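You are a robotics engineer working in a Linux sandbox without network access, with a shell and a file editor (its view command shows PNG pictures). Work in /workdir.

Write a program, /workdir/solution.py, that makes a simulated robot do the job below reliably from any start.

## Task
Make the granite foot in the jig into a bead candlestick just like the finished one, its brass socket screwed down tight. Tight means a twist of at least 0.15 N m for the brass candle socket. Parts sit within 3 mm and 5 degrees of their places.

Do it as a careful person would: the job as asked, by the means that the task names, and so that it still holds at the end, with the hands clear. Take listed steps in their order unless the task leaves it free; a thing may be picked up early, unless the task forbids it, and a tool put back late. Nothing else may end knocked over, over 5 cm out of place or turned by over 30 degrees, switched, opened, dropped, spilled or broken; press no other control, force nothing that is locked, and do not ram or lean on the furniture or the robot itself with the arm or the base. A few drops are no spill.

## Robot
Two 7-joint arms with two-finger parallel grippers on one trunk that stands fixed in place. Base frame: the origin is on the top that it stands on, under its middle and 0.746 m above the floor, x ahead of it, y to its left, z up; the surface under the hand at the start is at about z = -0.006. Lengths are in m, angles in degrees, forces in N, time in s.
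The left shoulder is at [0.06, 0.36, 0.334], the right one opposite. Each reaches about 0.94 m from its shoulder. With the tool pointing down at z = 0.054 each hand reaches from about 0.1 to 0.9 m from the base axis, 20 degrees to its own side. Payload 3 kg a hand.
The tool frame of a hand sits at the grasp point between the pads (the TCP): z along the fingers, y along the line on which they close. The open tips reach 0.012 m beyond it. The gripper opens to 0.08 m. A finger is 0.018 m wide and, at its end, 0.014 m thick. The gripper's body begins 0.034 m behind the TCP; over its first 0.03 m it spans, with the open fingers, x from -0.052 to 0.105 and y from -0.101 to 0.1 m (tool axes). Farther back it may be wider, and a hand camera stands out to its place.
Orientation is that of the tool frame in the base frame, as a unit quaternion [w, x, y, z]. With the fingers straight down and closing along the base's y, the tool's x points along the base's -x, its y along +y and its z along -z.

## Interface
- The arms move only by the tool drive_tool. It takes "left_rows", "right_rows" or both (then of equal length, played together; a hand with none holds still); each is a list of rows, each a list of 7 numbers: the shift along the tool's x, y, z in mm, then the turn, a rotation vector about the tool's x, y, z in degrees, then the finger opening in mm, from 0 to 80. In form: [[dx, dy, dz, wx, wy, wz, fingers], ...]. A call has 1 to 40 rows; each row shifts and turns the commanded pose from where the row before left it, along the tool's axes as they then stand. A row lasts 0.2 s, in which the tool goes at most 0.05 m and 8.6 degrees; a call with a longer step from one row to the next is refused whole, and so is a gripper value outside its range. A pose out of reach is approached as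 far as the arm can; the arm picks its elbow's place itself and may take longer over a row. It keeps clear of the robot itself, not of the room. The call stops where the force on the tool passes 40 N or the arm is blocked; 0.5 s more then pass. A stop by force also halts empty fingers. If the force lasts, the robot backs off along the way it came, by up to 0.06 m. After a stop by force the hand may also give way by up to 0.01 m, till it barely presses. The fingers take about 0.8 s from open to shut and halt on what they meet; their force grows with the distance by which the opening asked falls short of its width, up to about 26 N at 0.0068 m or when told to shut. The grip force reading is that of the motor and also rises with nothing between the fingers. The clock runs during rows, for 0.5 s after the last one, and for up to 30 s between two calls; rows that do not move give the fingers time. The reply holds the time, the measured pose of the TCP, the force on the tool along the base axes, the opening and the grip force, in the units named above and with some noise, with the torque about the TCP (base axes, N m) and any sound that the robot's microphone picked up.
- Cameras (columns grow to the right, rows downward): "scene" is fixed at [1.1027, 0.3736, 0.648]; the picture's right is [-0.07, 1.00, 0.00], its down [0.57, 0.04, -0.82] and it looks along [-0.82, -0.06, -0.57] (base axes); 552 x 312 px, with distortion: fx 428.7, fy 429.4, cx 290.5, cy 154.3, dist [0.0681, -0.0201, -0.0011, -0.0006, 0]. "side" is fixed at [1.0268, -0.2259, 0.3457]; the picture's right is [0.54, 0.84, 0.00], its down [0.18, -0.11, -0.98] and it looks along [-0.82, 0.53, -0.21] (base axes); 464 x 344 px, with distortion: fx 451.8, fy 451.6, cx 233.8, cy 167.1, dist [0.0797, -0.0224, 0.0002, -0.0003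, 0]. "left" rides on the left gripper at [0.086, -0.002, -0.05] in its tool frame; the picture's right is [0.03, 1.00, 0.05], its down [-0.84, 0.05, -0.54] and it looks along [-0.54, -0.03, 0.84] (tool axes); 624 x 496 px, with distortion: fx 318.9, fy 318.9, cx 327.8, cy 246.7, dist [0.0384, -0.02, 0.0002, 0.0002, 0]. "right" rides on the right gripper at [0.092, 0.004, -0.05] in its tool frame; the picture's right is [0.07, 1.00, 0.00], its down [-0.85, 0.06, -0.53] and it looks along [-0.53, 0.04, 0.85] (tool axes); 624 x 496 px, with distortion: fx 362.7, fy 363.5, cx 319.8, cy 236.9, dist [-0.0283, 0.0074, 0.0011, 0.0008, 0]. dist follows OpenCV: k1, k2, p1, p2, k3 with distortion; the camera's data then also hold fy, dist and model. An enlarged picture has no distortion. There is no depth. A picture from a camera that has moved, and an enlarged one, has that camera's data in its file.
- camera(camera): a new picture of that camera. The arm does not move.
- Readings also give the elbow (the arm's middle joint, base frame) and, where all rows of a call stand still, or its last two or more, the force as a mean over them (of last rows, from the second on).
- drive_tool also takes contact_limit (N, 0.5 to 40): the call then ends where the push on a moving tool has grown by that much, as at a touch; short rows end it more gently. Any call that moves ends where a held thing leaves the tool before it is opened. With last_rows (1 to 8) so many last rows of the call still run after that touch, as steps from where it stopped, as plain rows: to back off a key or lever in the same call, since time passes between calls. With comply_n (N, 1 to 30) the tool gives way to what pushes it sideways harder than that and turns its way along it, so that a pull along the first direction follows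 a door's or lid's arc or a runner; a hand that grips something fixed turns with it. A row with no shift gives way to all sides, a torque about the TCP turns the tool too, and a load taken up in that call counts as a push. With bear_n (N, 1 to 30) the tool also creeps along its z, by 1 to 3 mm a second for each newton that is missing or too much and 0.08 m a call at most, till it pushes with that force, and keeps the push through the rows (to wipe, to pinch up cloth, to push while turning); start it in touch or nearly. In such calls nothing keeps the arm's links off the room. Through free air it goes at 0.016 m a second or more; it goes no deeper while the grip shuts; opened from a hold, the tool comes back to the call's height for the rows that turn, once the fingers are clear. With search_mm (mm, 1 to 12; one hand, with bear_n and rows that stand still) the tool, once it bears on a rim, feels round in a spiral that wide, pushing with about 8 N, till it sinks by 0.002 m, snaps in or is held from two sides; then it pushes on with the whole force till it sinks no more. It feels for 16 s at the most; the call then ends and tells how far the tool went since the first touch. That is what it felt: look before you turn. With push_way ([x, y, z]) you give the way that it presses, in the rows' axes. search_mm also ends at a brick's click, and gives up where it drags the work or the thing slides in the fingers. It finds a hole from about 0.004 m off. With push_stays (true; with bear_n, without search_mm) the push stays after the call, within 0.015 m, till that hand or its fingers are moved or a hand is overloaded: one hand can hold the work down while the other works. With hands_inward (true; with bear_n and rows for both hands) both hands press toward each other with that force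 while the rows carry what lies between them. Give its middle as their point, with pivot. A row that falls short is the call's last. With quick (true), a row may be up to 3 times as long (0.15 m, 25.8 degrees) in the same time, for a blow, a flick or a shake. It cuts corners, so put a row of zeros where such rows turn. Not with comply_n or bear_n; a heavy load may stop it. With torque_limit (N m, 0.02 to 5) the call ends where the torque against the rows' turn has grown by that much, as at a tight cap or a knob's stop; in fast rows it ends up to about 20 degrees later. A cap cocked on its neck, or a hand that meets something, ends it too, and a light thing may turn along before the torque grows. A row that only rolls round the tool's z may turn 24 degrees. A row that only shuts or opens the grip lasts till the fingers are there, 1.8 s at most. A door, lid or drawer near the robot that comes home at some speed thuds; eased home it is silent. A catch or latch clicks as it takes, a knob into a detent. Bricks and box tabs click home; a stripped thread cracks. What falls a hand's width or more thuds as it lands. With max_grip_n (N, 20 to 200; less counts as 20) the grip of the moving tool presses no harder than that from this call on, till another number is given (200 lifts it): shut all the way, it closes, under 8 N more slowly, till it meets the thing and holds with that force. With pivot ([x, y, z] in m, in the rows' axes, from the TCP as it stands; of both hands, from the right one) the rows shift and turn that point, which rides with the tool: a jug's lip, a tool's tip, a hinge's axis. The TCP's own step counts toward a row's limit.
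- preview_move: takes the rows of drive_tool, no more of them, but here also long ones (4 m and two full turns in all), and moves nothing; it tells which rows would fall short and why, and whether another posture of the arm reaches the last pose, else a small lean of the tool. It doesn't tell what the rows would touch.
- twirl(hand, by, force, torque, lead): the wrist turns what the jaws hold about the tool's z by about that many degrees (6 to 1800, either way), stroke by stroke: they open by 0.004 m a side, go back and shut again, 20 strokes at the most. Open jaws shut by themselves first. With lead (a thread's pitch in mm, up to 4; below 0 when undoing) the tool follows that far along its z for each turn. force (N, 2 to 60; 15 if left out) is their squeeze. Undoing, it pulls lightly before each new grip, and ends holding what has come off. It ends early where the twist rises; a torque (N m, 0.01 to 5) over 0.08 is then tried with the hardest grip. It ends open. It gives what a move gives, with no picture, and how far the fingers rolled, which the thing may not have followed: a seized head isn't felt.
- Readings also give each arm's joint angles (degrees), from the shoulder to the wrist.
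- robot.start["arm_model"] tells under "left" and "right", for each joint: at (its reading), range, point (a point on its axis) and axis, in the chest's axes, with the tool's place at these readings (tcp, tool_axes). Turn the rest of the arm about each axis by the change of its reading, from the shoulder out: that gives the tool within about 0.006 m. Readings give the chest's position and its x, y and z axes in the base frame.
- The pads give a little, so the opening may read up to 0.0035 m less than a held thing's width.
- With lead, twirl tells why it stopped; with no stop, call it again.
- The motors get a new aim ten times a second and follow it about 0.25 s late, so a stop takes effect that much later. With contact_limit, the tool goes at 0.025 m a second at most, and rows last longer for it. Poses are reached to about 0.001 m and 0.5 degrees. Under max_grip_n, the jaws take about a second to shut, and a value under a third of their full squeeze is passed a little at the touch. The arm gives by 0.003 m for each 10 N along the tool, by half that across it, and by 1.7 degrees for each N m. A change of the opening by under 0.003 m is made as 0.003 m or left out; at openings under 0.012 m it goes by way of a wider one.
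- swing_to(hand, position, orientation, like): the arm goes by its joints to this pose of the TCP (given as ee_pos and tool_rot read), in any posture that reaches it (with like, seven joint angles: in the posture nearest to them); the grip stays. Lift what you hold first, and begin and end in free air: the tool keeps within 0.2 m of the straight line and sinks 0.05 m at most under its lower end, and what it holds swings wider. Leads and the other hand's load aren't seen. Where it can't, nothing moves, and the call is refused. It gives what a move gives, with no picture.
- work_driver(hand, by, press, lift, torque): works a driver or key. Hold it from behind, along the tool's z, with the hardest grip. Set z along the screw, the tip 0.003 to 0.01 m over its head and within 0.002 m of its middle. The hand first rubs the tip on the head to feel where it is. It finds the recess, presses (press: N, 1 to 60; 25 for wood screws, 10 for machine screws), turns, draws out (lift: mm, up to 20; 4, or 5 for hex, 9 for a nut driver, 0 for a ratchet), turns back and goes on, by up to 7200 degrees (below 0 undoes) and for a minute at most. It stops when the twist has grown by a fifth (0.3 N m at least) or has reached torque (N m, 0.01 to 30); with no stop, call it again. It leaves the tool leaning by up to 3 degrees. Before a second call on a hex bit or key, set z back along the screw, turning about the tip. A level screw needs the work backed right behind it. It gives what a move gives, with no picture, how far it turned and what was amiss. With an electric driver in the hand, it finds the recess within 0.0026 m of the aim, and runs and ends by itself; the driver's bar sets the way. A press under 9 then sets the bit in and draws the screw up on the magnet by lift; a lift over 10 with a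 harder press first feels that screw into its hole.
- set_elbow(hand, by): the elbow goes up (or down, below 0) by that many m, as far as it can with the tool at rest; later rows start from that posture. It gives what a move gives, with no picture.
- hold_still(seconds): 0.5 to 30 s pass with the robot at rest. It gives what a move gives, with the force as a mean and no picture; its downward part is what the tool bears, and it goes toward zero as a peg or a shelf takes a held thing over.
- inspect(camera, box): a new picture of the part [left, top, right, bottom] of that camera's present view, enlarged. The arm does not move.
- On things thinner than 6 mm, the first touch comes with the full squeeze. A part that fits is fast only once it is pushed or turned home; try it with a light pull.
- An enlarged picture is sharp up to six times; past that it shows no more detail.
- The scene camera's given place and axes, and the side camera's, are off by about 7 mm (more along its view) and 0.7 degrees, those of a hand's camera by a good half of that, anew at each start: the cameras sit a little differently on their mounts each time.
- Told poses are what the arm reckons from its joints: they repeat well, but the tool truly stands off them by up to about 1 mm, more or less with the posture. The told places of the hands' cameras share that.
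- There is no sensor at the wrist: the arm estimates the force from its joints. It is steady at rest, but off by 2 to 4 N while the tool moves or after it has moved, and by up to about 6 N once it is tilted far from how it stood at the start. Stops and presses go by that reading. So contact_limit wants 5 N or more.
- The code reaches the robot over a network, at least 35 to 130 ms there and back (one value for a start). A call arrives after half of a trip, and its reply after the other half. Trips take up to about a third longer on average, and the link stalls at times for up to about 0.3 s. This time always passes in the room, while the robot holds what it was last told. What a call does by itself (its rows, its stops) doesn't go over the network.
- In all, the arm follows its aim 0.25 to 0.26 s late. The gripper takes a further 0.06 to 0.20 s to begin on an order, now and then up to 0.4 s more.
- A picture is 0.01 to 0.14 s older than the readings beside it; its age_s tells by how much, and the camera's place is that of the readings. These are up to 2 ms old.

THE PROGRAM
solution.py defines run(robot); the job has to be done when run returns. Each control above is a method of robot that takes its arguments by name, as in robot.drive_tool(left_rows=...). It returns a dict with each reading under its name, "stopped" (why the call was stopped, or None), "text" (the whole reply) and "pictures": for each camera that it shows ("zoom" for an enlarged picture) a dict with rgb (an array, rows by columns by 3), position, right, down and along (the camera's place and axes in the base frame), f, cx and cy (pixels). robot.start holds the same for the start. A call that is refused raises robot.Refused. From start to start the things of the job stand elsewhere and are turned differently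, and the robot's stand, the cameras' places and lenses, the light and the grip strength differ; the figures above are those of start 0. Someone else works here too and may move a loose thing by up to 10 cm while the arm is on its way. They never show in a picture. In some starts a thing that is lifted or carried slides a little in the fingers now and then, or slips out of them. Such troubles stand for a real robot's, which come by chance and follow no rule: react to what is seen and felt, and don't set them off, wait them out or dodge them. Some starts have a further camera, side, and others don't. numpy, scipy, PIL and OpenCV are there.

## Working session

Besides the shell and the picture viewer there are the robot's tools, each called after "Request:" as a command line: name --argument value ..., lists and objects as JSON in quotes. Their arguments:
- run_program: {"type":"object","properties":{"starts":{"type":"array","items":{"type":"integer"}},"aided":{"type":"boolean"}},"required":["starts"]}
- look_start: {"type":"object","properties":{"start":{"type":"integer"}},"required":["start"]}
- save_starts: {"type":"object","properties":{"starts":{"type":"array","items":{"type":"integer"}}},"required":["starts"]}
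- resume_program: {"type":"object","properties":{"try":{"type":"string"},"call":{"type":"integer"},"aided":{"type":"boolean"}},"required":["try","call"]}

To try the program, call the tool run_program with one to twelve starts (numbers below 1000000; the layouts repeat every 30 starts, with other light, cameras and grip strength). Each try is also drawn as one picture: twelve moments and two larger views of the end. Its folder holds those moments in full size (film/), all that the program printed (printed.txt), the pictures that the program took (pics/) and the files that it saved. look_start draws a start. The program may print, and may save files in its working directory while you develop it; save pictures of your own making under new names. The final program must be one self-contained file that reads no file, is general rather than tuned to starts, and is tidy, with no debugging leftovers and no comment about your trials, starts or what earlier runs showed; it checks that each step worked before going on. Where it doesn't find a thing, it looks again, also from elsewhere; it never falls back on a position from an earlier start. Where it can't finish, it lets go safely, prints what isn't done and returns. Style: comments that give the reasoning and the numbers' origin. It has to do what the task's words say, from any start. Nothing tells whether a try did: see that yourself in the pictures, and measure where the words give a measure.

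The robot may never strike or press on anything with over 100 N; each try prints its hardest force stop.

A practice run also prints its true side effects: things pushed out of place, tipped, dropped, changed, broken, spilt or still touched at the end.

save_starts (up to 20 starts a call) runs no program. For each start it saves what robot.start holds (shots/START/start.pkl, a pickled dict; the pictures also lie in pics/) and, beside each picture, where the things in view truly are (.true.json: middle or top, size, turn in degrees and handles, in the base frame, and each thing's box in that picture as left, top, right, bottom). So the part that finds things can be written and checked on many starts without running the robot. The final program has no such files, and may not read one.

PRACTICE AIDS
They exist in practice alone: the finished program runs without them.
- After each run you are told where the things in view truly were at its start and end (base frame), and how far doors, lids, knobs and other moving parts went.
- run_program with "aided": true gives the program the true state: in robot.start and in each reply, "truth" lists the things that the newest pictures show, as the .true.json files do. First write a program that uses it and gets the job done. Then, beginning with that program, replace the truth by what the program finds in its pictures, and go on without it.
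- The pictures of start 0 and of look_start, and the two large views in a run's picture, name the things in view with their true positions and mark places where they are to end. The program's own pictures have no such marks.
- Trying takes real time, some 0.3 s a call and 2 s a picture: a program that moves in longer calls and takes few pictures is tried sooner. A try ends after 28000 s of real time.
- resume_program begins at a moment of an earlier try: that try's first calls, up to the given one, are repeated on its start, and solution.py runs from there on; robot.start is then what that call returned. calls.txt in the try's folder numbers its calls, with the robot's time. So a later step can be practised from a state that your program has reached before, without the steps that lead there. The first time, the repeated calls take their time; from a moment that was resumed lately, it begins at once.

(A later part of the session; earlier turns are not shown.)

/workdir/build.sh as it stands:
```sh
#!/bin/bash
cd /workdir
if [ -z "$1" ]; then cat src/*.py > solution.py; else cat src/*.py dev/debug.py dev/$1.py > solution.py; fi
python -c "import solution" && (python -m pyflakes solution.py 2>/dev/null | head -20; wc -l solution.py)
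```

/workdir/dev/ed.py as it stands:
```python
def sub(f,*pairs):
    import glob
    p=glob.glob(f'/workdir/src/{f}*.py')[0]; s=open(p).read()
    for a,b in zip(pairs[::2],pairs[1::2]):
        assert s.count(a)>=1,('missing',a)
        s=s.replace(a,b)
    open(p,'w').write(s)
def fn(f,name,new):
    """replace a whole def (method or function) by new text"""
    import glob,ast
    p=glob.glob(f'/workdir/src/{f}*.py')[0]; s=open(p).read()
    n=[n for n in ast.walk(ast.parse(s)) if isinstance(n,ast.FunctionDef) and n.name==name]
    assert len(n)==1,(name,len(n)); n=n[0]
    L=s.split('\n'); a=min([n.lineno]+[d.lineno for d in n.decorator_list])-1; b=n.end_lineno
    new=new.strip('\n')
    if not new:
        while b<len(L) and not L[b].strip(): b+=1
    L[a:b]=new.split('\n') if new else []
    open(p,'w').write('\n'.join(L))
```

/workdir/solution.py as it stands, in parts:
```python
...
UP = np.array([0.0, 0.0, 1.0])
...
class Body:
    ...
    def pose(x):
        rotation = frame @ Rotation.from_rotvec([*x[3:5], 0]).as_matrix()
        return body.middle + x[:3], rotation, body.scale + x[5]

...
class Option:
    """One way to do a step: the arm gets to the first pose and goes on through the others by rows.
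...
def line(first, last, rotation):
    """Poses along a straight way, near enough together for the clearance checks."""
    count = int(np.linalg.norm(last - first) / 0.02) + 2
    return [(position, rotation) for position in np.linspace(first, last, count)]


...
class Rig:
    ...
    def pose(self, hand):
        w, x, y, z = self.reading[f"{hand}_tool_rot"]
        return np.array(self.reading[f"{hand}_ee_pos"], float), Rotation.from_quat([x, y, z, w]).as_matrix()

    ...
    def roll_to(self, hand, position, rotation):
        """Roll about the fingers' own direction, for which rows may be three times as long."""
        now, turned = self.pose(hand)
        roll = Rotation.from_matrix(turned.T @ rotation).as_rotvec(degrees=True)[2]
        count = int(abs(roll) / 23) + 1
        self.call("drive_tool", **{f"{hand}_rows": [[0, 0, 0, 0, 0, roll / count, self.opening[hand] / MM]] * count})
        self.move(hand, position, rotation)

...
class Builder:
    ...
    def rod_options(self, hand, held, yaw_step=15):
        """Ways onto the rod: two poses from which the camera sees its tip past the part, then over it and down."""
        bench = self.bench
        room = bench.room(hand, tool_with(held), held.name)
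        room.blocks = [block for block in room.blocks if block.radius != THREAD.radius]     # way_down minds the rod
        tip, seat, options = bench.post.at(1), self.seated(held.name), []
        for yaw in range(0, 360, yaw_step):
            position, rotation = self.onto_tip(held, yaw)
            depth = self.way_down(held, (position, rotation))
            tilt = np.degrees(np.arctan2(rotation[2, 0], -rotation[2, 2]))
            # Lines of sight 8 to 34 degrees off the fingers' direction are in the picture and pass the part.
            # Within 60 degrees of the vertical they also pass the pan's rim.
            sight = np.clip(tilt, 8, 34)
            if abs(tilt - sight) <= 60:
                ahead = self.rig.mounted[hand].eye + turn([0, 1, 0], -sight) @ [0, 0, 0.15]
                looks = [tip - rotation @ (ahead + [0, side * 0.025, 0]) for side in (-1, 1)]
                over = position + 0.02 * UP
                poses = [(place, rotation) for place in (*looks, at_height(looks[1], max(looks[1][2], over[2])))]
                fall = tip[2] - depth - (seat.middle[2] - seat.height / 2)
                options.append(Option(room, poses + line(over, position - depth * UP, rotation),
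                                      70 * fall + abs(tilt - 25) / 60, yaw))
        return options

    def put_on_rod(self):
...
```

```bash
cd /workdir/dev && cat > e.py <<'EOF'
from ed import *
sub('60', '''                fall = tip[2] - depth - (seat.middle[2] - seat.height / 2)
                options.append(Option(room, poses + line(over, position - depth * UP, rotation),
                                      70 * fall + abs(tilt - 25) / 60, yaw))
''', '''                fall = tip[2] - depth - (seat.middle[2] - seat.height / 2)
                edge_on = max(-tilt, 0) * (held.name == "pan")      # seen so, it hardly shows where its hole is
                options.append(Option(room, poses + line(over, position - depth * UP, rotation),
                                      70 * fall + abs(tilt - 25) / 60 + edge_on / 12, yaw))
''')
EOF
PYTHONPATH=. python e.py; cd /workdir && ./build.sh && awk 'length > 120' solution.py | wc -l && grep -n -i "truth\|debug\|trial\|start [0-9]\|pickle\|open(" solution.py | head; cat src/20_vision.py src/30_shapes.py
```

```text
2204 solution.py
0


# ---------------------------------------------------------------------------
# Pictures and edge fitting
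# ---------------------------------------------------------------------------

class View:
    """One picture with its camera. The rows of axes are right, down and along."""

    def __init__(self, picture, mount_error=(0,) * 6):
        self.rgb = np.ascontiguousarray(picture["rgb"], np.uint8)
        self.told_eye = np.array(picture["position"], float)
        self.told_axes = Rotation.from_matrix([picture["right"], picture["down"], picture["along"]]).as_matrix()
        self.correct(np.array(mount_error, float))
        self.focal = np.array([picture["f"], picture.get("fy") or picture["f"]], float)
        self.middle = np.array([picture["cx"], picture["cy"]], float)
        dist = picture.get("dist")
        self.dist = np.zeros(5) if dist is None else np.array(dist, float)
        self.size = np.array(self.rgb.shape[1::-1])
        self.covered = np.zeros(self.rgb.shape[:2], np.uint8)
        self._edges = {}

    def correct(self, mount_error):
        """mount_error is a shift and a rotation vector, both in the camera's told axes."""
        self.eye = self.told_eye + mount_error[:3] @ self.told_axes
        self.axes = Rotation.from_rotvec(mount_error[3:]).as_matrix().T @ self.told_axes

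    def _distort(self, xy):
        k1, k2, p1, p2, k3 = self.dist
        x, y = xy[..., 0], xy[..., 1]
        r2 = np.minimum(x * x + y * y, 2.0)     # the polynomial folds back far outside the picture
        gain = 1 + r2 * (k1 + r2 * (k2 + r2 * k3))
        return np.stack([x * gain + 2 * p1 * x * y + p2 * (r2 + 2 * x * x),
                         y * gain + p1 * (r2 + 2 * y * y) + 2 * p2 * x * y], -1)

    def project(self, points):
        local = (np.asarray(points, float) - self.eye) @ self.axes.T
        xy = local[..., :2] / np.maximum(local[..., 2:], 1e-4)
        return (self._distort(xy) if self.dist.any() else xy) * self.focal + self.middle

    def rays(self, pixels):
        seen = (np.asarray(pixels, float) - self.middle) / self.focal
        xy = seen.copy()
        for _ in range(6):
            xy += seen - self._distort(xy)
        return unit(np.concatenate([xy, np.ones_like(xy[..., :1])], -1) @ self.axes)

    def on_level(self, pixels, z):
        """Where the rays through these pixels meet the horizontal plane at height z."""
        rays = self.rays(pixels)
        return self.eye + rays * ((z - self.eye[2]) / np.minimum(rays[..., 2:], -1e-3))

    def holds(self, pixels, border=2):
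        return np.all((pixels >= border) & (pixels <= self.size - 1 - border), -1)

    def cover(self, corners):
        """Mark what a convex thing in front of the camera hides."""
        hull = cv2.convexHull(np.clip(self.project(corners), -9000, 9000).astype(np.int32))
        cv2.fillConvexPoly(self.covered, hull, 1)

    def shows(self, points):
        pixels = self.project(points)
        return self.holds(pixels) & (sample(self.covered, pixels) == 0)

    def pixels_per_metre(self, point):
        return self.focal[0] / max((np.asarray(point) - self.eye) @ self.axes[2], 1e-3)

    def colours(self, points):
        return sample(self.rgb, self.project(points)).astype(float)

    def edges(self, blur):
        """Per pixel: cosine and sine of twice the edge normal's angle, and the edge's strength.
        Doubling the angle drops the edge's sign, which depends on light and background."""
        if blur not in self._edges:
            # The square root evens out contrast between shade and sunlight.
            image = cv2.GaussianBlur(np.sqrt(self.rgb.astype(np.float32) + 12), (0, 0), blur)
            gx = cv2.Scharr(image, -1, 1, 0) * (blur / 32)
            gy = cv2.Scharr(image, -1, 0, 1) * (blur / 32)
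            c, s = (gx * gx - gy * gy).sum(2), 2 * (gx * gy).sum(2)
            power = np.hypot(c, s) + 1e-9
            self._edges[blur] = np.dstack([c / power, s / power, np.sqrt(power)])
        return self._edges[blur]


FAINT_EDGE = 0.12       # strength of a step of about four grey levels, a little over the grain


def sample(image, pixels):
    """Bilinear samples of an image at pixel places of any shape."""
    flat = np.asarray(pixels, np.float32).reshape(-1, 2)
    padded = np.resize(flat, (len(flat) // 1024 + 1, 1024, 2))     # remap wants a modest 2-D map
    values = cv2.remap(image, padded, None, cv2.INTER_LINEAR)
    return values.reshape(-1, *image.shape[2:])[:len(flat)].reshape(*pixels.shape[:-1], *image.shape[2:])


def outline_in(view, points, tangents):
    """Pixels and picture normals of model edges."""
    pixels = view.project(points)
    along = unit(view.project(points + 1e-4 * tangents) - pixels)
    return pixels, along[..., ::-1] * [1, -1]


def alignment(view, pixels, normals, blur):
    """How well the picture's edges run along the model's (-1 to 1), and their strength."""
    found = sample(view.edges(blur), pixels)
    nx, ny = normals[..., 0], normals[..., 1]
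    return found[..., 0] * (nx * nx - ny * ny) + found[..., 1] * 2 * nx * ny, found[..., 2]


def agreement(view, points, normals, shifts, blur):
    """Support for each point of an outline at each shift: near 1 on the real thing,
    about 0 on clutter or a bare top. The shifts are taken in batches to keep the arrays small."""
    batches = []
    for batch in np.array_split(shifts, len(shifts) // 500 + 1):
        aligned, strength = alignment(view, view.project(points + batch[:, None]), np.float32(normals), blur)
        batches.append(aligned * (aligned * strength) ** 2 / (strength ** 2 + FAINT_EDGE ** 2))
    return np.vstack(batches)


def by_sector(pixels, values):
    """Means of values along an outline, for each sixth of the way round it."""
    if len(pixels) < 12:
        return []
    sectors = np.arctan2(*(pixels - pixels.mean(0)).T) // (np.pi / 3)
    return [values[..., sectors == sector].mean(-1) for sector in np.unique(sectors) if (sectors == sector).sum() > 2]


def all_round(sectors, floor):
    """Their geometric mean: one strong edge, or a match in one picture of two, then counts for little."""
    return np.exp(np.log(np.maximum(sectors, 0) + floor).mean(0)) - floor


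def nearest_edges(view, pixels, normals, reach):
    """Offset along each normal to the like-running edges within about reach pixels,
    and a weight (0 to 1) that says how surely there is one."""
    blur = 1.0 if reach < 3 else 1.6
    step = max(0.5, reach / 8)
    offsets = np.arange(-2.5 * reach - step, 2.5 * reach + 1.5 * step, step)
    places = pixels[:, None] + offsets[:, None] * normals[:, None]
    aligned, strength = alignment(view, places, normals[:, None], blur)
    before, here, after = strength[:, :-2], strength[:, 1:-1], strength[:, 2:]
    peak = (here > before) & (here >= after) & view.holds(places[:, 1:-1])
    at = offsets[1:-1] + step * np.clip(0.5 * (after - before) / (2 * here - before - after + 1e-9), -0.5, 0.5)
    weight = (peak * np.maximum(aligned[:, 1:-1], 0) ** 4 * here ** 2 / (here ** 2 + FAINT_EDGE ** 2)
              * np.exp(-0.5 * (at / reach) ** 2))
    share = weight ** 2
    return (share * at).sum(1) / (share.sum(1) + 1e-12), weight.max(1)


def fit_edges(views, model, place, spread, reaches):
    """Pull a model's edges onto those of the pictures (Gauss-Newton with a narrowing search).

    model(x, view) gives the visible edge points and tangents in the model's own frame and
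    place(x, points, view) puts them into the room. The parameters x start at zero, with spread as
    their prior standard deviation. reaches are the search widths in metres, one per round.
    Returns x and the share of the outline that was found."""
    spread = np.asarray(spread, float)
    x, found = np.zeros(len(spread)), 0.0
    for reach in reaches:
        normal_matrix, pull, sectors = np.eye(len(x)), -x / spread, []
        for view in views:
            own, tangents = model(x, view)
            if len(own) == 0:
                continue
            points = place(x, own, view)
            pixels, normals = outline_in(view, points, place(x, own + tangents, view) - points)
            width = max(0.9, reach * view.pixels_per_metre(points.mean(0)))
            offset, weight = nearest_edges(view, pixels, normals, width)
            slopes = np.column_stack([
                ((view.project(place(x + nudge, own, view)) - pixels) * normals).sum(1) / 0.01
                for nudge in np.diag(spread * 0.01)])
            trust = weight / (0.7 * width) ** 2
            normal_matrix += slopes.T @ (slopes * trust[:, None])
            pull += slopes.T @ (offset * trust)
            sectors += by_sector(pixels, weight)
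        if not sectors:
            return x, 0.0
        x, found = x + spread * np.linalg.solve(normal_matrix, pull), all_round(sectors, 0.02)
    return x, found


def narrowing(first, last):
    """Search widths that shrink by about a third per round, with a repeat at the end."""
    rounds = max(2, int(np.log(first / last) / np.log(1.45)) + 2)
    return [*np.geomspace(first, last, rounds), last]


def common_features(first, second):
    """Pixels in two pictures from above that show the same small marks."""
    sift = cv2.SIFT_create(600, contrastThreshold=0.02)
    keys, descriptions = zip(*(sift.detectAndCompute(view.rgb, None) for view in (first, second)))
    if not all(keys):
        return np.zeros((2, 0, 2))
    matches = cv2.BFMatcher(crossCheck=True).match(*descriptions)
    pixels = np.array([[keys[0][m.queryIdx].pt for m in matches], [keys[1][m.trainIdx].pt for m in matches]])
    return pixels[:, np.linalg.norm(first.on_level(pixels[0], 0) - second.on_level(pixels[1], 0), axis=1) < 0.04]


# ---------------------------------------------------------------------------
# The parts, as bodies of revolution
# ---------------------------------------------------------------------------

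class Shape:
    """A turned part. Its profile is a list of (radius, height) in mm that runs from the bore
    outward along the underside, up the outside and back in along the top."""

    CELL = 0.1 * MM

    def __init__(self, profile):
        self.profile = np.array(profile, float) * MM
        self.radius, self.height = self.profile.max(0)
        self.runs = np.diff(self.profile, axis=0)
        self.normals = unit(self.runs[:, ::-1] * [1, -1])
        cells = np.round(self.profile / self.CELL).astype(np.int32) + [0, 2]
        filled = cv2.fillPoly(np.zeros(cells.max(0)[::-1] + 3, np.uint8), [cells], 1)
        self.solid = cv2.erode(filled, np.ones((5, 5), np.uint8))   # so that a grazing ray counts as free

    def stretched(self, factor):
        return Shape(self.profile / MM * [1, factor])

    def visible(self, points, eye):
        steps = np.linspace(0.07, 1, 40)[:, None] ** 2 * 2.5 * max(self.radius, 0.01)
        path = points[:, None] + steps * unit(eye - points)[:, None]
        cells = np.stack([path[..., 2] / self.CELL + 2.5, np.hypot(path[..., 0], path[..., 1]) / self.CELL + 0.5], -1)
        rows, columns = np.clip(cells.astype(int), 0, np.array(self.solid.shape) - 1).T
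        return ~self.solid[rows, columns].any(0)

    def edges(self, eye):
        """Points and tangents of the outline and the sharp rims as seen from eye (own frame)."""
        points, tangents, spacing = [], [], min(1.2 * MM, self.radius / 7)
        for (r, z), before, after in zip(self.profile[1:-1], self.normals, self.normals[1:]):
            angles = np.linspace(0, 2 * np.pi, int(2 * np.pi * r / spacing) + 8, endpoint=False)
            out = np.column_stack([np.cos(angles), np.sin(angles), 0 * angles])
            to_eye = np.column_stack([out @ eye - r, np.full(len(out), eye[2] - z)])
            faces = to_eye @ before > 0, to_eye @ after > 0
            shown = faces[0] | faces[1] if before @ after < 0.82 else faces[0] ^ faces[1]
            points.append(out[shown] * r + z * UP)
            tangents.append(out[shown][:, [1, 0, 2]] * [-1, 1, 0])
        for (r, z), run, normal in zip(self.profile, self.runs, self.normals):
            grazing = (normal[0] * r - normal[1] * (eye[2] - z)) / (normal[0] * np.hypot(*eye[:2]) + 1e-12)
            count = round(np.linalg.norm(run) / spacing)
            for side in (-1, 1) if abs(grazing) < 1 and count else ():
                angle = np.arctan2(eye[1], eye[0]) + side * np.arccos(grazing)
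                plane = np.array([[np.cos(angle), np.sin(angle), 0], UP])
                points.append(([r, z] + (np.arange(count)[:, None] + 0.5) / count * run) @ plane)
                tangents.append(np.tile(unit(run) @ plane, (count, 1)))
        points, tangents = np.concatenate(points), np.concatenate(tangents)
        seen = np.flatnonzero(self.visible(points, eye))
        # Rims seen edge-on pile up on one line, which must not count several times.
        cells = np.floor(unit(points[seen] - eye) @ frame_about(eye)[:, :2] * np.linalg.norm(eye) / (0.8 * spacing))
        seen = seen[np.sort(np.unique(cells @ [1, 1e4], return_index=True)[1])]
        return points[seen], tangents[seen]

    def surface(self, eye, spacing=2.5 * MM):
        """Points spread over the part of the surface that faces eye."""
        points = []
        for start, run, normal in zip(self.profile, self.runs, self.normals):
            count = round(np.linalg.norm(run) / spacing)
            for r, z in start + (np.arange(count)[:, None] + 0.5) / max(count, 1) * run:
                angles = np.arange(0, 2 * np.pi, spacing / r)
                out = np.column_stack([np.cos(angles), np.sin(angles), 0 * angles])
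                ring = out * r + z * UP
                points.append(ring[((out * normal[0] + UP * normal[1]) * unit(eye - ring)).sum(1) > 0.45])
        points = np.concatenate(points)
        return points[self.visible(points, eye)]


def bored(outside):
    """A bead's profile from its outside; every bead has the same countersunk bore."""
    height = outside[-1][1]
    return [(2.9, height / 2), (2.9, 0.9), (3.8, 0), *outside, (3.8, height), (2.9, height - 0.9), (2.9, height / 2)]


def mirrored(lower_half):
    return bored(lower_half + [(r, 2 * lower_half[-1][1] - z) for r, z in lower_half[-2::-1]])


# Outlines traced from close pictures. A set of parts may be some percent larger or smaller.
BARREL = mirrored([(10.5, 0), (13, 2.1), (14.6, 7.2), (15, 13)])
BALL = mirrored([(8.8, 0), (11, 1.1), (12.7, 2.7), (14.3, 5.6), (15.7, 10.3), (16, 14.5)])
SHAPES = {name: Shape(profile) for name, profile in {
    "teal": BARREL,
    "purple": BARREL,
    "red": BALL,
    "green": BALL,
    "yellow": mirrored([(6.4, 0), (13.4, 8), (13.9, 11)]),
    "blue": bored([(6.9, 0), (11.4, 6.2), (13.1, 10.5), (14.4, 17), (14.3, 20.5), (12.8, 22)]),
    "pan": [(2.9, 2), (2.9, 1), (3.8, 0), (10, 0), (19, 2), (26.4, 6.1), (27.8, 11), (26.7, 11), (24.7, 7.6), (19, 4.2),
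            (10, 3), (2.9, 3), (2.9, 2)],
    "socket": [(0, 9), (2.4, 9), (2.6, 0.9), (3.6, 0), (8, 0), (8, 1.8), (6, 5), (6.4, 9), (11, 12.8),
               (14, 19), (14.1, 33.9), (14.5, 34.9), (14.5, 37), (11, 37), (11, 18), (0, 18)],
    "cream": mirrored([(7.7, 0), (9.3, 0.5), (11, 2.3), (12.1, 5.7), (12.4, 10)]),
}.items()}
BEADS = [name for name in SHAPES if name not in ("pan", "socket")]
RIB_DEPTH = {"cream": 0.5 * MM}     # its outline wavers by this much round the profile
SAME_BOTH_WAYS = [name for name in BEADS if name != "blue"]

# The foot is a granite slab with a brass collar and a rod. In the jig it stands on a plate, between cleats.
SLAB_HALF, SLAB_HEIGHT = 36 * MM, 20.5 * MM
PLATE_HALF, PLATE_HEIGHT = 70 * MM, 9 * MM
CLEAT_REACH = 52 * MM
PAN_LEVEL = 146 * MM        # over the slab's underside, where the rod's thread begins
COLLAR = Shape([(0, 0), (15.05, 0), (15.05, 1.2), (10.03, 3.4), (10.03, 6.3), (0, 6.3)])
POST = Shape([*COLLAR.profile[:-1] / MM, (2.5, 6.3), (2.5, 134.9), (1.5, 136.8), (0, 136.8)])
THREAD = Shape([(0, 0), (2.45, 0), (2.45, 10.1), (1.5, 12), (0, 12)])
TIP = Shape([(2.45, 0), (2.45, 5.6), (1.5, 7.5), (0, 7.5)])     # what shows over the pan
PAN_FLOOR = 3 * MM          # its thickness under the socket
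CROWN = Shape(np.vstack([SHAPES["pan"].profile[2:11], SHAPES["socket"].profile[4:] + [0, PAN_FLOOR]]) / MM)


@dataclass
class Body:
    """A shape somewhere: middle is half way up its axis, and axis points from its bottom to its top."""
    name: str
    shape: Shape
    middle: np.ndarray
    axis: np.ndarray
    scale: float

    @property
    def radius(self):
        return self.shape.radius * self.scale

    @property
    def height(self):
        return self.shape.height * self.scale

    def reach(self, way):
        """How far along a direction its foremost point lies."""
        slope = [np.linalg.norm(np.cross(self.axis, way)), self.axis @ way]
        return self.at(0) @ way + self.scale * (self.shape.profile @ slope).max()

    def at(self, share):
        """The point on the axis at this share of the height."""
        return self.middle + (share - 0.5) * self.height * self.axis

    def placed(self, own):
        return self.at(0) + self.scale * own @ frame_about(self.axis).T

    def own(self, point):
        return (point - self.at(0)) @ frame_about(self.axis) / self.scale

    def surface(self, view):
        points = self.placed(self.shape.surface(self.own(view.eye)))
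        return points[view.shows(points)]

    def moved(self, position, rotation):
        """The body, given in a frame with this pose, as it stands outside that frame."""
        return replace(self, middle=position + rotation @ self.middle, axis=rotation @ self.axis)

    def within(self, position, rotation):
        return self.moved(-position @ rotation, rotation.T)

    def outline(self, view):
        points, tangents = self.shape.edges(self.own(view.eye))
        return self.placed(points), tangents @ frame_about(self.axis).T


def fit_body(views, body, reach, shift=(5, 5, 5), lean=0.0, grow=0.0):
    """Fit a body to pictures. shift (mm), lean (degrees) and grow are the doubts about its place,
    axis and scale. Returns the fitted body and the share of its outline that was found."""
    frame = frame_about(body.axis)

    def pose(x):
        rotation = frame @ Rotation.from_rotvec([*x[3:5], 0]).as_matrix()
        return body.middle + x[:3], rotation, body.scale + x[5]

    def model(x, view):
        middle, rotation, scale = pose(x)
        points, tangents = body.shape.edges((view.eye - middle) @ rotation / scale + centre)
        shown = view.shows(place(x, points, view))
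        return points[shown], tangents[shown]

    def place(x, own, view):
        middle, rotation, scale = pose(x)
        slip = x[6:].reshape(-1, 2)[views.index(view)] @ view.axes[:2]
        return middle + scale * (own - centre) @ rotation.T + slip

    centre = body.shape.height / 2 * UP
    # The arm's errors differ between views, by about a thousandth of their distance.
    slips = [np.linalg.norm(views[0].eye - views[-1].eye) / 1000] * (2 * len(views))
    spread = np.r_[np.multiply(shift, MM), np.radians([lean, lean]), grow, slips] + 1e-8
    x, found = fit_edges(views, model, place, spread, narrowing(reach, RIB_DEPTH.get(body.name, 0.1 * MM)))
    middle, rotation, scale = pose(x)
    return replace(body, middle=middle, axis=rotation[:, 2], scale=scale), found


def support(views, outline, shifts, step):
    """Agreement (0 to 1) of an outline with the pictures at each of many shifts, step apart."""
    sectors, in_sight = [], 0.0
    for view in views:
        points, tangents = outline(view)
        shown = view.shows(points)
        if shown.any():
            some = np.flatnonzero(shown)[::shown.sum() // 150 + 1]
            pixels, normals = outline_in(view, points[some], tangents[some])
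            blur = 2.0 ** np.round(np.log2(np.clip(0.3 * step * view.pixels_per_metre(points.mean(0)), 1, 8)))
            sectors += by_sector(pixels, agreement(view, points[some], normals, shifts, blur))
            in_sight += shown.mean()
    # A mostly hidden outline proves little.
    return all_round(sectors, 0.1) * min(in_sight / 0.6, 1) if sectors else np.zeros(len(shifts))


SEEN, SURE = 0.22, 0.38     # shares of an outline found: chance gives about 0.1, a clear view 0.5 and more


def shifts_within(step, sideways, upward=0.0):
    return grid_points(*[np.arange(-round(r / step), round(r / step) + 1) * step for r in (sideways, sideways, upward)])


def matches(views, guesses, step, shifts):
    """Slide each guessed body about. Yields the agreement and the body for each distinct match, best first."""
    scores = np.array([support(views, body.outline, shifts, step) for body in guesses])
    while scores.max() > -1:
        guess, shift = np.unravel_index(scores.argmax(), scores.shape)
        yield scores.max(), replace(guesses[guess], middle=guesses[guess].middle + shifts[shift])
        scores[guess, np.linalg.norm(shifts - shifts[shift], axis=1) < 2.5 * step] = -1


def locate(views, guesses, step, shifts, tries=4, **doubts):
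    """Fit the few best matches: only the true one has much of its outline found to within a pixel."""
    fits = [fit_body(views, body, step, **doubts)
            for _, body in itertools.islice(matches(views, guesses, step, shifts), tries)]
    return max(fits, key=lambda fit: fit[1])
```

```bash
cd /workdir && cat src/35_find.py; python - <<'EOF'
import ast,collections
src=open('/workdir/solution.py').read()
t=ast.parse(src)
names=collections.Counter()
for n in ast.walk(t):
    if isinstance(n,ast.Name) and isinstance(n.ctx,ast.Load): names[n.id]+=1
    if isinstance(n,ast.Attribute) and isinstance(n.ctx,ast.Load): names[n.attr]+=1
for n in ast.walk(t):
    if isinstance(n,(ast.FunctionDef,ast.ClassDef)) and not names[n.name]: print('unused def',n.name)
    if isinstance(n,ast.Name) and isinstance(n.ctx,ast.Store) and not names[n.id]: print('unused',n.id,n.lineno) if n.id!='_' else None
    if isinstance(n,ast.Attribute) and isinstance(n.ctx,ast.Store) and not names[n.attr]: print('unused attr',n.attr)
    if isinstance(n,(ast.Import,ast.ImportFrom)):
        for a in n.names:
            if not names[a.asname or a.name]: print('unused import',a.name)
EOF
```

```text
# ---------------------------------------------------------------------------
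# Recognising things
# ---------------------------------------------------------------------------

# Ranges of hue (degrees) and saturation, wide enough for lamplight and daylight alike.
COLOURS = {"teal": (143, 198, 0.3, 1), "green": (75, 135, 0.3, 1), "blue": (210, 258, 0.18, 1),
           "purple": (262, 330, 0.25, 1), "red": (345, 375, 0.5, 1), "yellow": (33, 63, 0.6, 1),
           "cream": (10, 75, 0, 0.55), "pan": (10, 75, 0, 0.48), "socket": (18, 56, 0.38, 1),
           "pan's underside": (-5, 32, 0.45, 1)}
RIGHT_COLOUR = 0.35     # share of a part's surface that has to be within its range; the rest may be glint or shade
WOOD_LIKE = ("yellow", "socket", "cream")       # colour tells these neither from the table nor surely apart
# How a part can come to rest, as its axis' angle over the horizontal.
REST_ANGLES = {"yellow": (90, 41, 0), "blue": (90, 14, -90), "pan": (90, -90), "socket": (90, 18, 0, -90)}


def colour_likeness(name, rgb):
    hsv = cv2.cvtColor(np.float32(rgb).reshape(1, -1, 3) / 255, cv2.COLOR_RGB2HSV).reshape(np.shape(rgb))
    hue, saturation = hsv[..., 0], hsv[..., 1]
    first, last, palest, fullest = COLOURS[name]
    off_hue = np.abs((hue - (first + last) / 2 + 180) % 360 - 180) - (last - first) / 2
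    off_hue = np.maximum(off_hue, 0) * np.clip(saturation / 0.1 - 1, 0, 1)      # white has no hue
    off_saturation = np.maximum(np.maximum(palest - saturation, saturation - fullest), 0)
    glare = np.sort(rgb)[..., 1] > 250       # in full sun any colour can burn out
    return np.maximum(np.exp(-(off_hue / 7) ** 2 - (off_saturation / 0.09) ** 2), 0.4 * glare)


def colour_match(views, body):
    """Share of a part's surface that has its colour. Overexposed places count for little."""
    colours = np.vstack([view.colours(body.surface(view)) for view in views])
    name = "pan's underside" if body.name == "pan" and body.axis[2] < 0 else body.name
    weights = np.where(colours.max(1) > 250, 0.1, 1)
    return np.average(colour_likeness(name, colours), weights=weights) if len(colours) else 0.0


def paleness(view, body):
    """How much more blue a part sends back than the table round it: about twice as much if it is white."""
    ring = body.middle + (body.radius + 8 * MM) * np.array([heading(way) for way in range(0, 360, 10)]) @ view.axes
    blue = np.percentile([0, *view.colours(body.surface(view))[:, 2]], 93)
    return np.inf if blue > 215 else (blue + 5) / (np.median(view.colours(ring)[:, 2]) + 5)


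def peaks(score, least, spacing):
    """Pixels and values of the local maxima over least, best first."""
    rows, columns = np.nonzero((score == ndimage.maximum_filter(score, int(spacing) * 2 + 1)) & (score > least))
    order = np.argsort(-score[rows, columns])
    return np.column_stack([columns, rows])[order], score[rows, columns][order]


def well_apart(scored, distance):
    """Of entries that begin with a score and a place, the best at each place."""
    kept = []
    for entry in sorted(scored, key=lambda entry: -entry[0]):
        if all(apart(entry[1], other[1]) > distance for other in kept):
            kept.append(entry)
    return kept


def pixels_per_mm(view):
    return view.pixels_per_metre(view.on_level(view.size / 2, 0.0)) * MM


def blurred(image, sigma):
    return cv2.GaussianBlur(np.float32(image), (0, 0), sigma, borderType=cv2.BORDER_CONSTANT)


def granite_places(views):
    """Where slabs of speckled stone may be, likeliest first. Little else has strong edges
    in all directions within a few mm, all over a patch as wide as a foot."""
    found = []
    for view in views:
        mm = pixels_per_mm(view)
        gy, gx = np.gradient(blurred(np.log(view.rgb.min(2) + 20.0), 0.5 * mm) * mm)
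        xx, yy, xy = (blurred(product, 2.5 * mm) for product in (gx * gx, gy * gy, gx * gy))
        weaker = np.sqrt(np.abs(xx + yy - np.hypot(xx - yy, 2 * xy)) / 2)
        pixels, shares = peaks(blurred((weaker > 0.07) & (view.covered == 0), 25 * mm), 0.3, 40 * mm)
        found += zip(shares, view.on_level(pixels, SLAB_HEIGHT))
    return [place for _, place in well_apart(found, 0.08)]


def roundness(view, radius):
    """How well the edges at about this distance from each pixel run round it."""
    mm = pixels_per_mm(view)
    half = int((radius / MM + 7) * mm)
    y, x = np.mgrid[-half:half + 1, -half:half + 1]
    ring = np.exp(-0.5 * ((np.hypot(x, y) / mm - radius / MM) / 2.2) ** 2)
    ring = ring / ring.sum() * np.exp(2j * np.arctan2(y, x))
    cosine, sine, strength = cv2.split(view.edges(1.0))
    weight = strength ** 2 / (strength ** 2 + FAINT_EDGE ** 2) * (view.covered == 0)

    def round_ring(image, kernel):
        return cv2.filter2D(image * weight, -1, kernel, borderType=cv2.BORDER_CONSTANT)

    # A straight edge that grazes the ring scores too, so what all runs one way is taken off.
    one_way = np.hypot(round_ring(cosine, np.abs(ring)), round_ring(sine, np.abs(ring)))
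    return round_ring(cosine, ring.real) + round_ring(sine, ring.imag) - 0.5 * one_way


def likely_pixels(view, name, scale):
    """The few places in a picture from above that are roundish and coloured like a part."""
    mm, radius = pixels_per_mm(view), SHAPES[name].radius * scale
    colour = np.max([colour_likeness(side, view.rgb) for side in COLOURS if side.startswith(name)], 0)
    return peaks(roundness(view, radius) * blurred(colour, 0.4 * radius / MM * mm), 0.03, 12 * mm)[0][:4]


def resting_poses(name, scale, view, pixel, level, yaw_step):
    """The ways a part may lie on a surface at this level so as to show at this pixel."""
    shape, bodies = SHAPES[name], []
    for angle in np.radians(REST_ANGLES.get(name, (90, 0))):
        above = scale * ((shape.profile - [0, shape.height / 2]) @ [np.cos(angle), -np.sin(angle)]).max()
        span = 1 if np.cos(angle) < 0.1 else 180 if angle == 0 and name in SAME_BOTH_WAYS else 360
        axes = [heading(yaw) * np.cos(angle) + UP * np.sin(angle) for yaw in range(0, span, yaw_step)]
        bodies += [Body(name, shape, view.on_level(pixel, level + above), axis, scale) for axis in axes]
    if name == "pan":       # its two sides have much the same outline, but one is white and one is copper
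        return [max(bodies, key=lambda body: colour_match([view], body))]
    return bodies


def locate_held(view, body, pivot, closing):
    """A part that was gripped at pivot; since then it may have slid, or tipped about the pads' closing line."""
    def evidence(fit):
        """A ball's outline fits at any tip, and nearly at any distance; the true pose also accounts for the rim
        of the bore. Most parts stay as they were gripped, so 10 mm or 40 degrees away takes twice the evidence."""
        seen, found = fit
        change = np.linalg.norm(seen.middle - body.middle) / 0.01 + angle_between(seen.axis, body.axis) / 40
        return found * np.sqrt(view.shows(seen.outline(view)[0]).sum()) / (1 + change)

    fits = []
    for tip, further in itertools.product(range(-24, 25, 8), (-5, 0, 5)):
        guess = replace(body, middle=body.middle - pivot).moved(pivot, turn(closing, tip))
        shifts = grid_points(range(-2, 3), range(-12, 13), [further]) * MM @ view.axes
        fits.append(locate([view], [guess], MM, shifts, 2, shift=(2, 2, 2), lean=4, grow=0.006))
    return max(fits, key=evidence)


def square_outline(middle, half, yaw):
    along = np.repeat([heading(yaw + more) for more in range(0, 360, 90)], 15, 0)
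    return middle + half * (np.cross(along, UP) + np.tile(np.linspace(-0.9, 0.9, 15), 4)[:, None] * along), along


def square_yaw(views, squares, doubt):
    """How level squares, given by middle and half width, are turned together. doubt is that about their height."""
    def agreement_at(yaw):
        return sum(support(views, lambda _: square_outline(*square, yaw), shifts_within(2 * MM, 0, doubt), 3 * MM)
                   for square in squares).max()

    return max(range(0, 90, 2), key=agreement_at)


def locate_post(low, high, base, doubt):
    """The collar near base in the low pictures, then the threaded tip over it in the high ones.
    The polished rod between them is no use: its highlights are stronger than its outline.
    A ridge of the thread can pass for its end, so the rod's length goes by the collar's size."""
    collars = [Body("collar", COLLAR, base, UP, scale) for scale in (0.95, 1.04)]
    collar, collar_found = locate(low, collars, 1.3 * MM, shifts_within(1.3 * MM, doubt, 0.013), 8, grow=0.04)
    middle = collar.at(0) + (POST.height - THREAD.height / 2) * collar.scale * UP
    thread = Body("thread", THREAD, middle, UP, collar.scale)
    thread, thread_found = locate(high, [thread], 0.5 * MM, shifts_within(0.5 * MM, 3 * MM, 4 * MM), 8, grow=0.02)
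    middle = at_height((thread.middle + collar.middle) / 2, collar.at(0)[2] + POST.height * collar.scale / 2)
    return Body("post", POST, middle, UP, collar.scale), min(collar_found, thread_found)


def read_beads(views, crown, level):
    """The beads of a finished candlestick that stands at this level, from the bottom up: of all
    the orders that fill the space under its pan, the one whose colours and outlines fit best.
    Also returns whether that reading is beyond doubt."""
    tallness = (crown.at(0)[2] - level) / PAN_LEVEL
    shapes = {name: SHAPES[name].stretched(tallness / crown.scale) for name in BEADS}

    # The beads' flanks get up to half of their light from the table, which fills most of each picture.
    table = np.mean([np.median(view.rgb, (0, 1)) + 1 for view in views], 0)
    gains = [(table.min() / table) ** share for share in (0, 0.25, 0.5)]

    def rate(bead):
        colours = []
        for view in views:
            points = bead.surface(view)
            flank = np.abs(points[:, 2] - bead.middle[2]) < 0.3 * bead.height
            seen = view.colours(points[flank & crown.shape.visible(crown.own(points), crown.own(view.eye))])
            colours += list(seen[seen.max(1) < 250])
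        colour = max(colour_likeness(bead.name, colours * gain).mean() for gain in gains) if colours else 0.4
        outline = support(views, bead.outline, shifts_within(MM, 2 * MM, 2 * MM), MM).max()
        return outline + np.log(colour + 0.1) / 3, colour, bead

    @cache
    def rated(name, top_mm):
        middle = at_height(crown.middle, level + tallness * (top_mm * MM - SHAPES[name].height / 2))
        return max((rate(Body(name, shapes[name], middle, way_up * UP, crown.scale))
                    for way_up in ((1,) if name in SAME_BOTH_WAYS else (1, -1))), key=lambda rating: rating[0])

    orders = []
    for names in itertools.chain(*(itertools.permutations(BEADS, count) for count in (4, 5, 6))):
        tops = SLAB_HEIGHT + COLLAR.height + np.cumsum([SHAPES[name].height for name in names])
        if abs(tops[-1] - PAN_LEVEL) < 5 * MM:
            scores, colours, beads = zip(*(rated(name, round(top / MM)) for name, top in zip(names, tops)))
            orders.append((np.mean(scores), min(colours), beads))
    (runner_up, _, _), (best, colour, beads) = sorted(orders, key=lambda order: order[0])[-2:]
    return beads, colour > 0.2 and best > runner_up + 0.03
unused def __init__
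unused def __init__
unused def __init__
unused def __init__
unused def __init__
unused now 1169
```

```bash
cd /workdir/dev && cat > e.py <<'EOF'
from ed import *
sub('40', '''        now, turned = self.pose(hand)
        roll = Rotation.from_matrix(turned.T @ rotation).as_rotvec(degrees=True)[2]
''', '''        roll = Rotation.from_matrix(self.pose(hand)[1].T @ rotation).as_rotvec(degrees=True)[2]
''')
EOF
PYTHONPATH=. python e.py; cd /workdir && ./build.sh && awk 'length > 120' solution.py | wc -l && tail -5 solution.py && cp solution.py /tmp/clean_052.py
```

```text
2203 solution.py
0
        persist(builder.check_whole, beads)
        print("The candlestick is built and its socket is tight.")
    except Exception as trouble:    # whatever it is, the hands still have to get clear
        print(f"Stopped because {trouble}. Not done: {', '.join(undone)}.")
    builder.finish()
```

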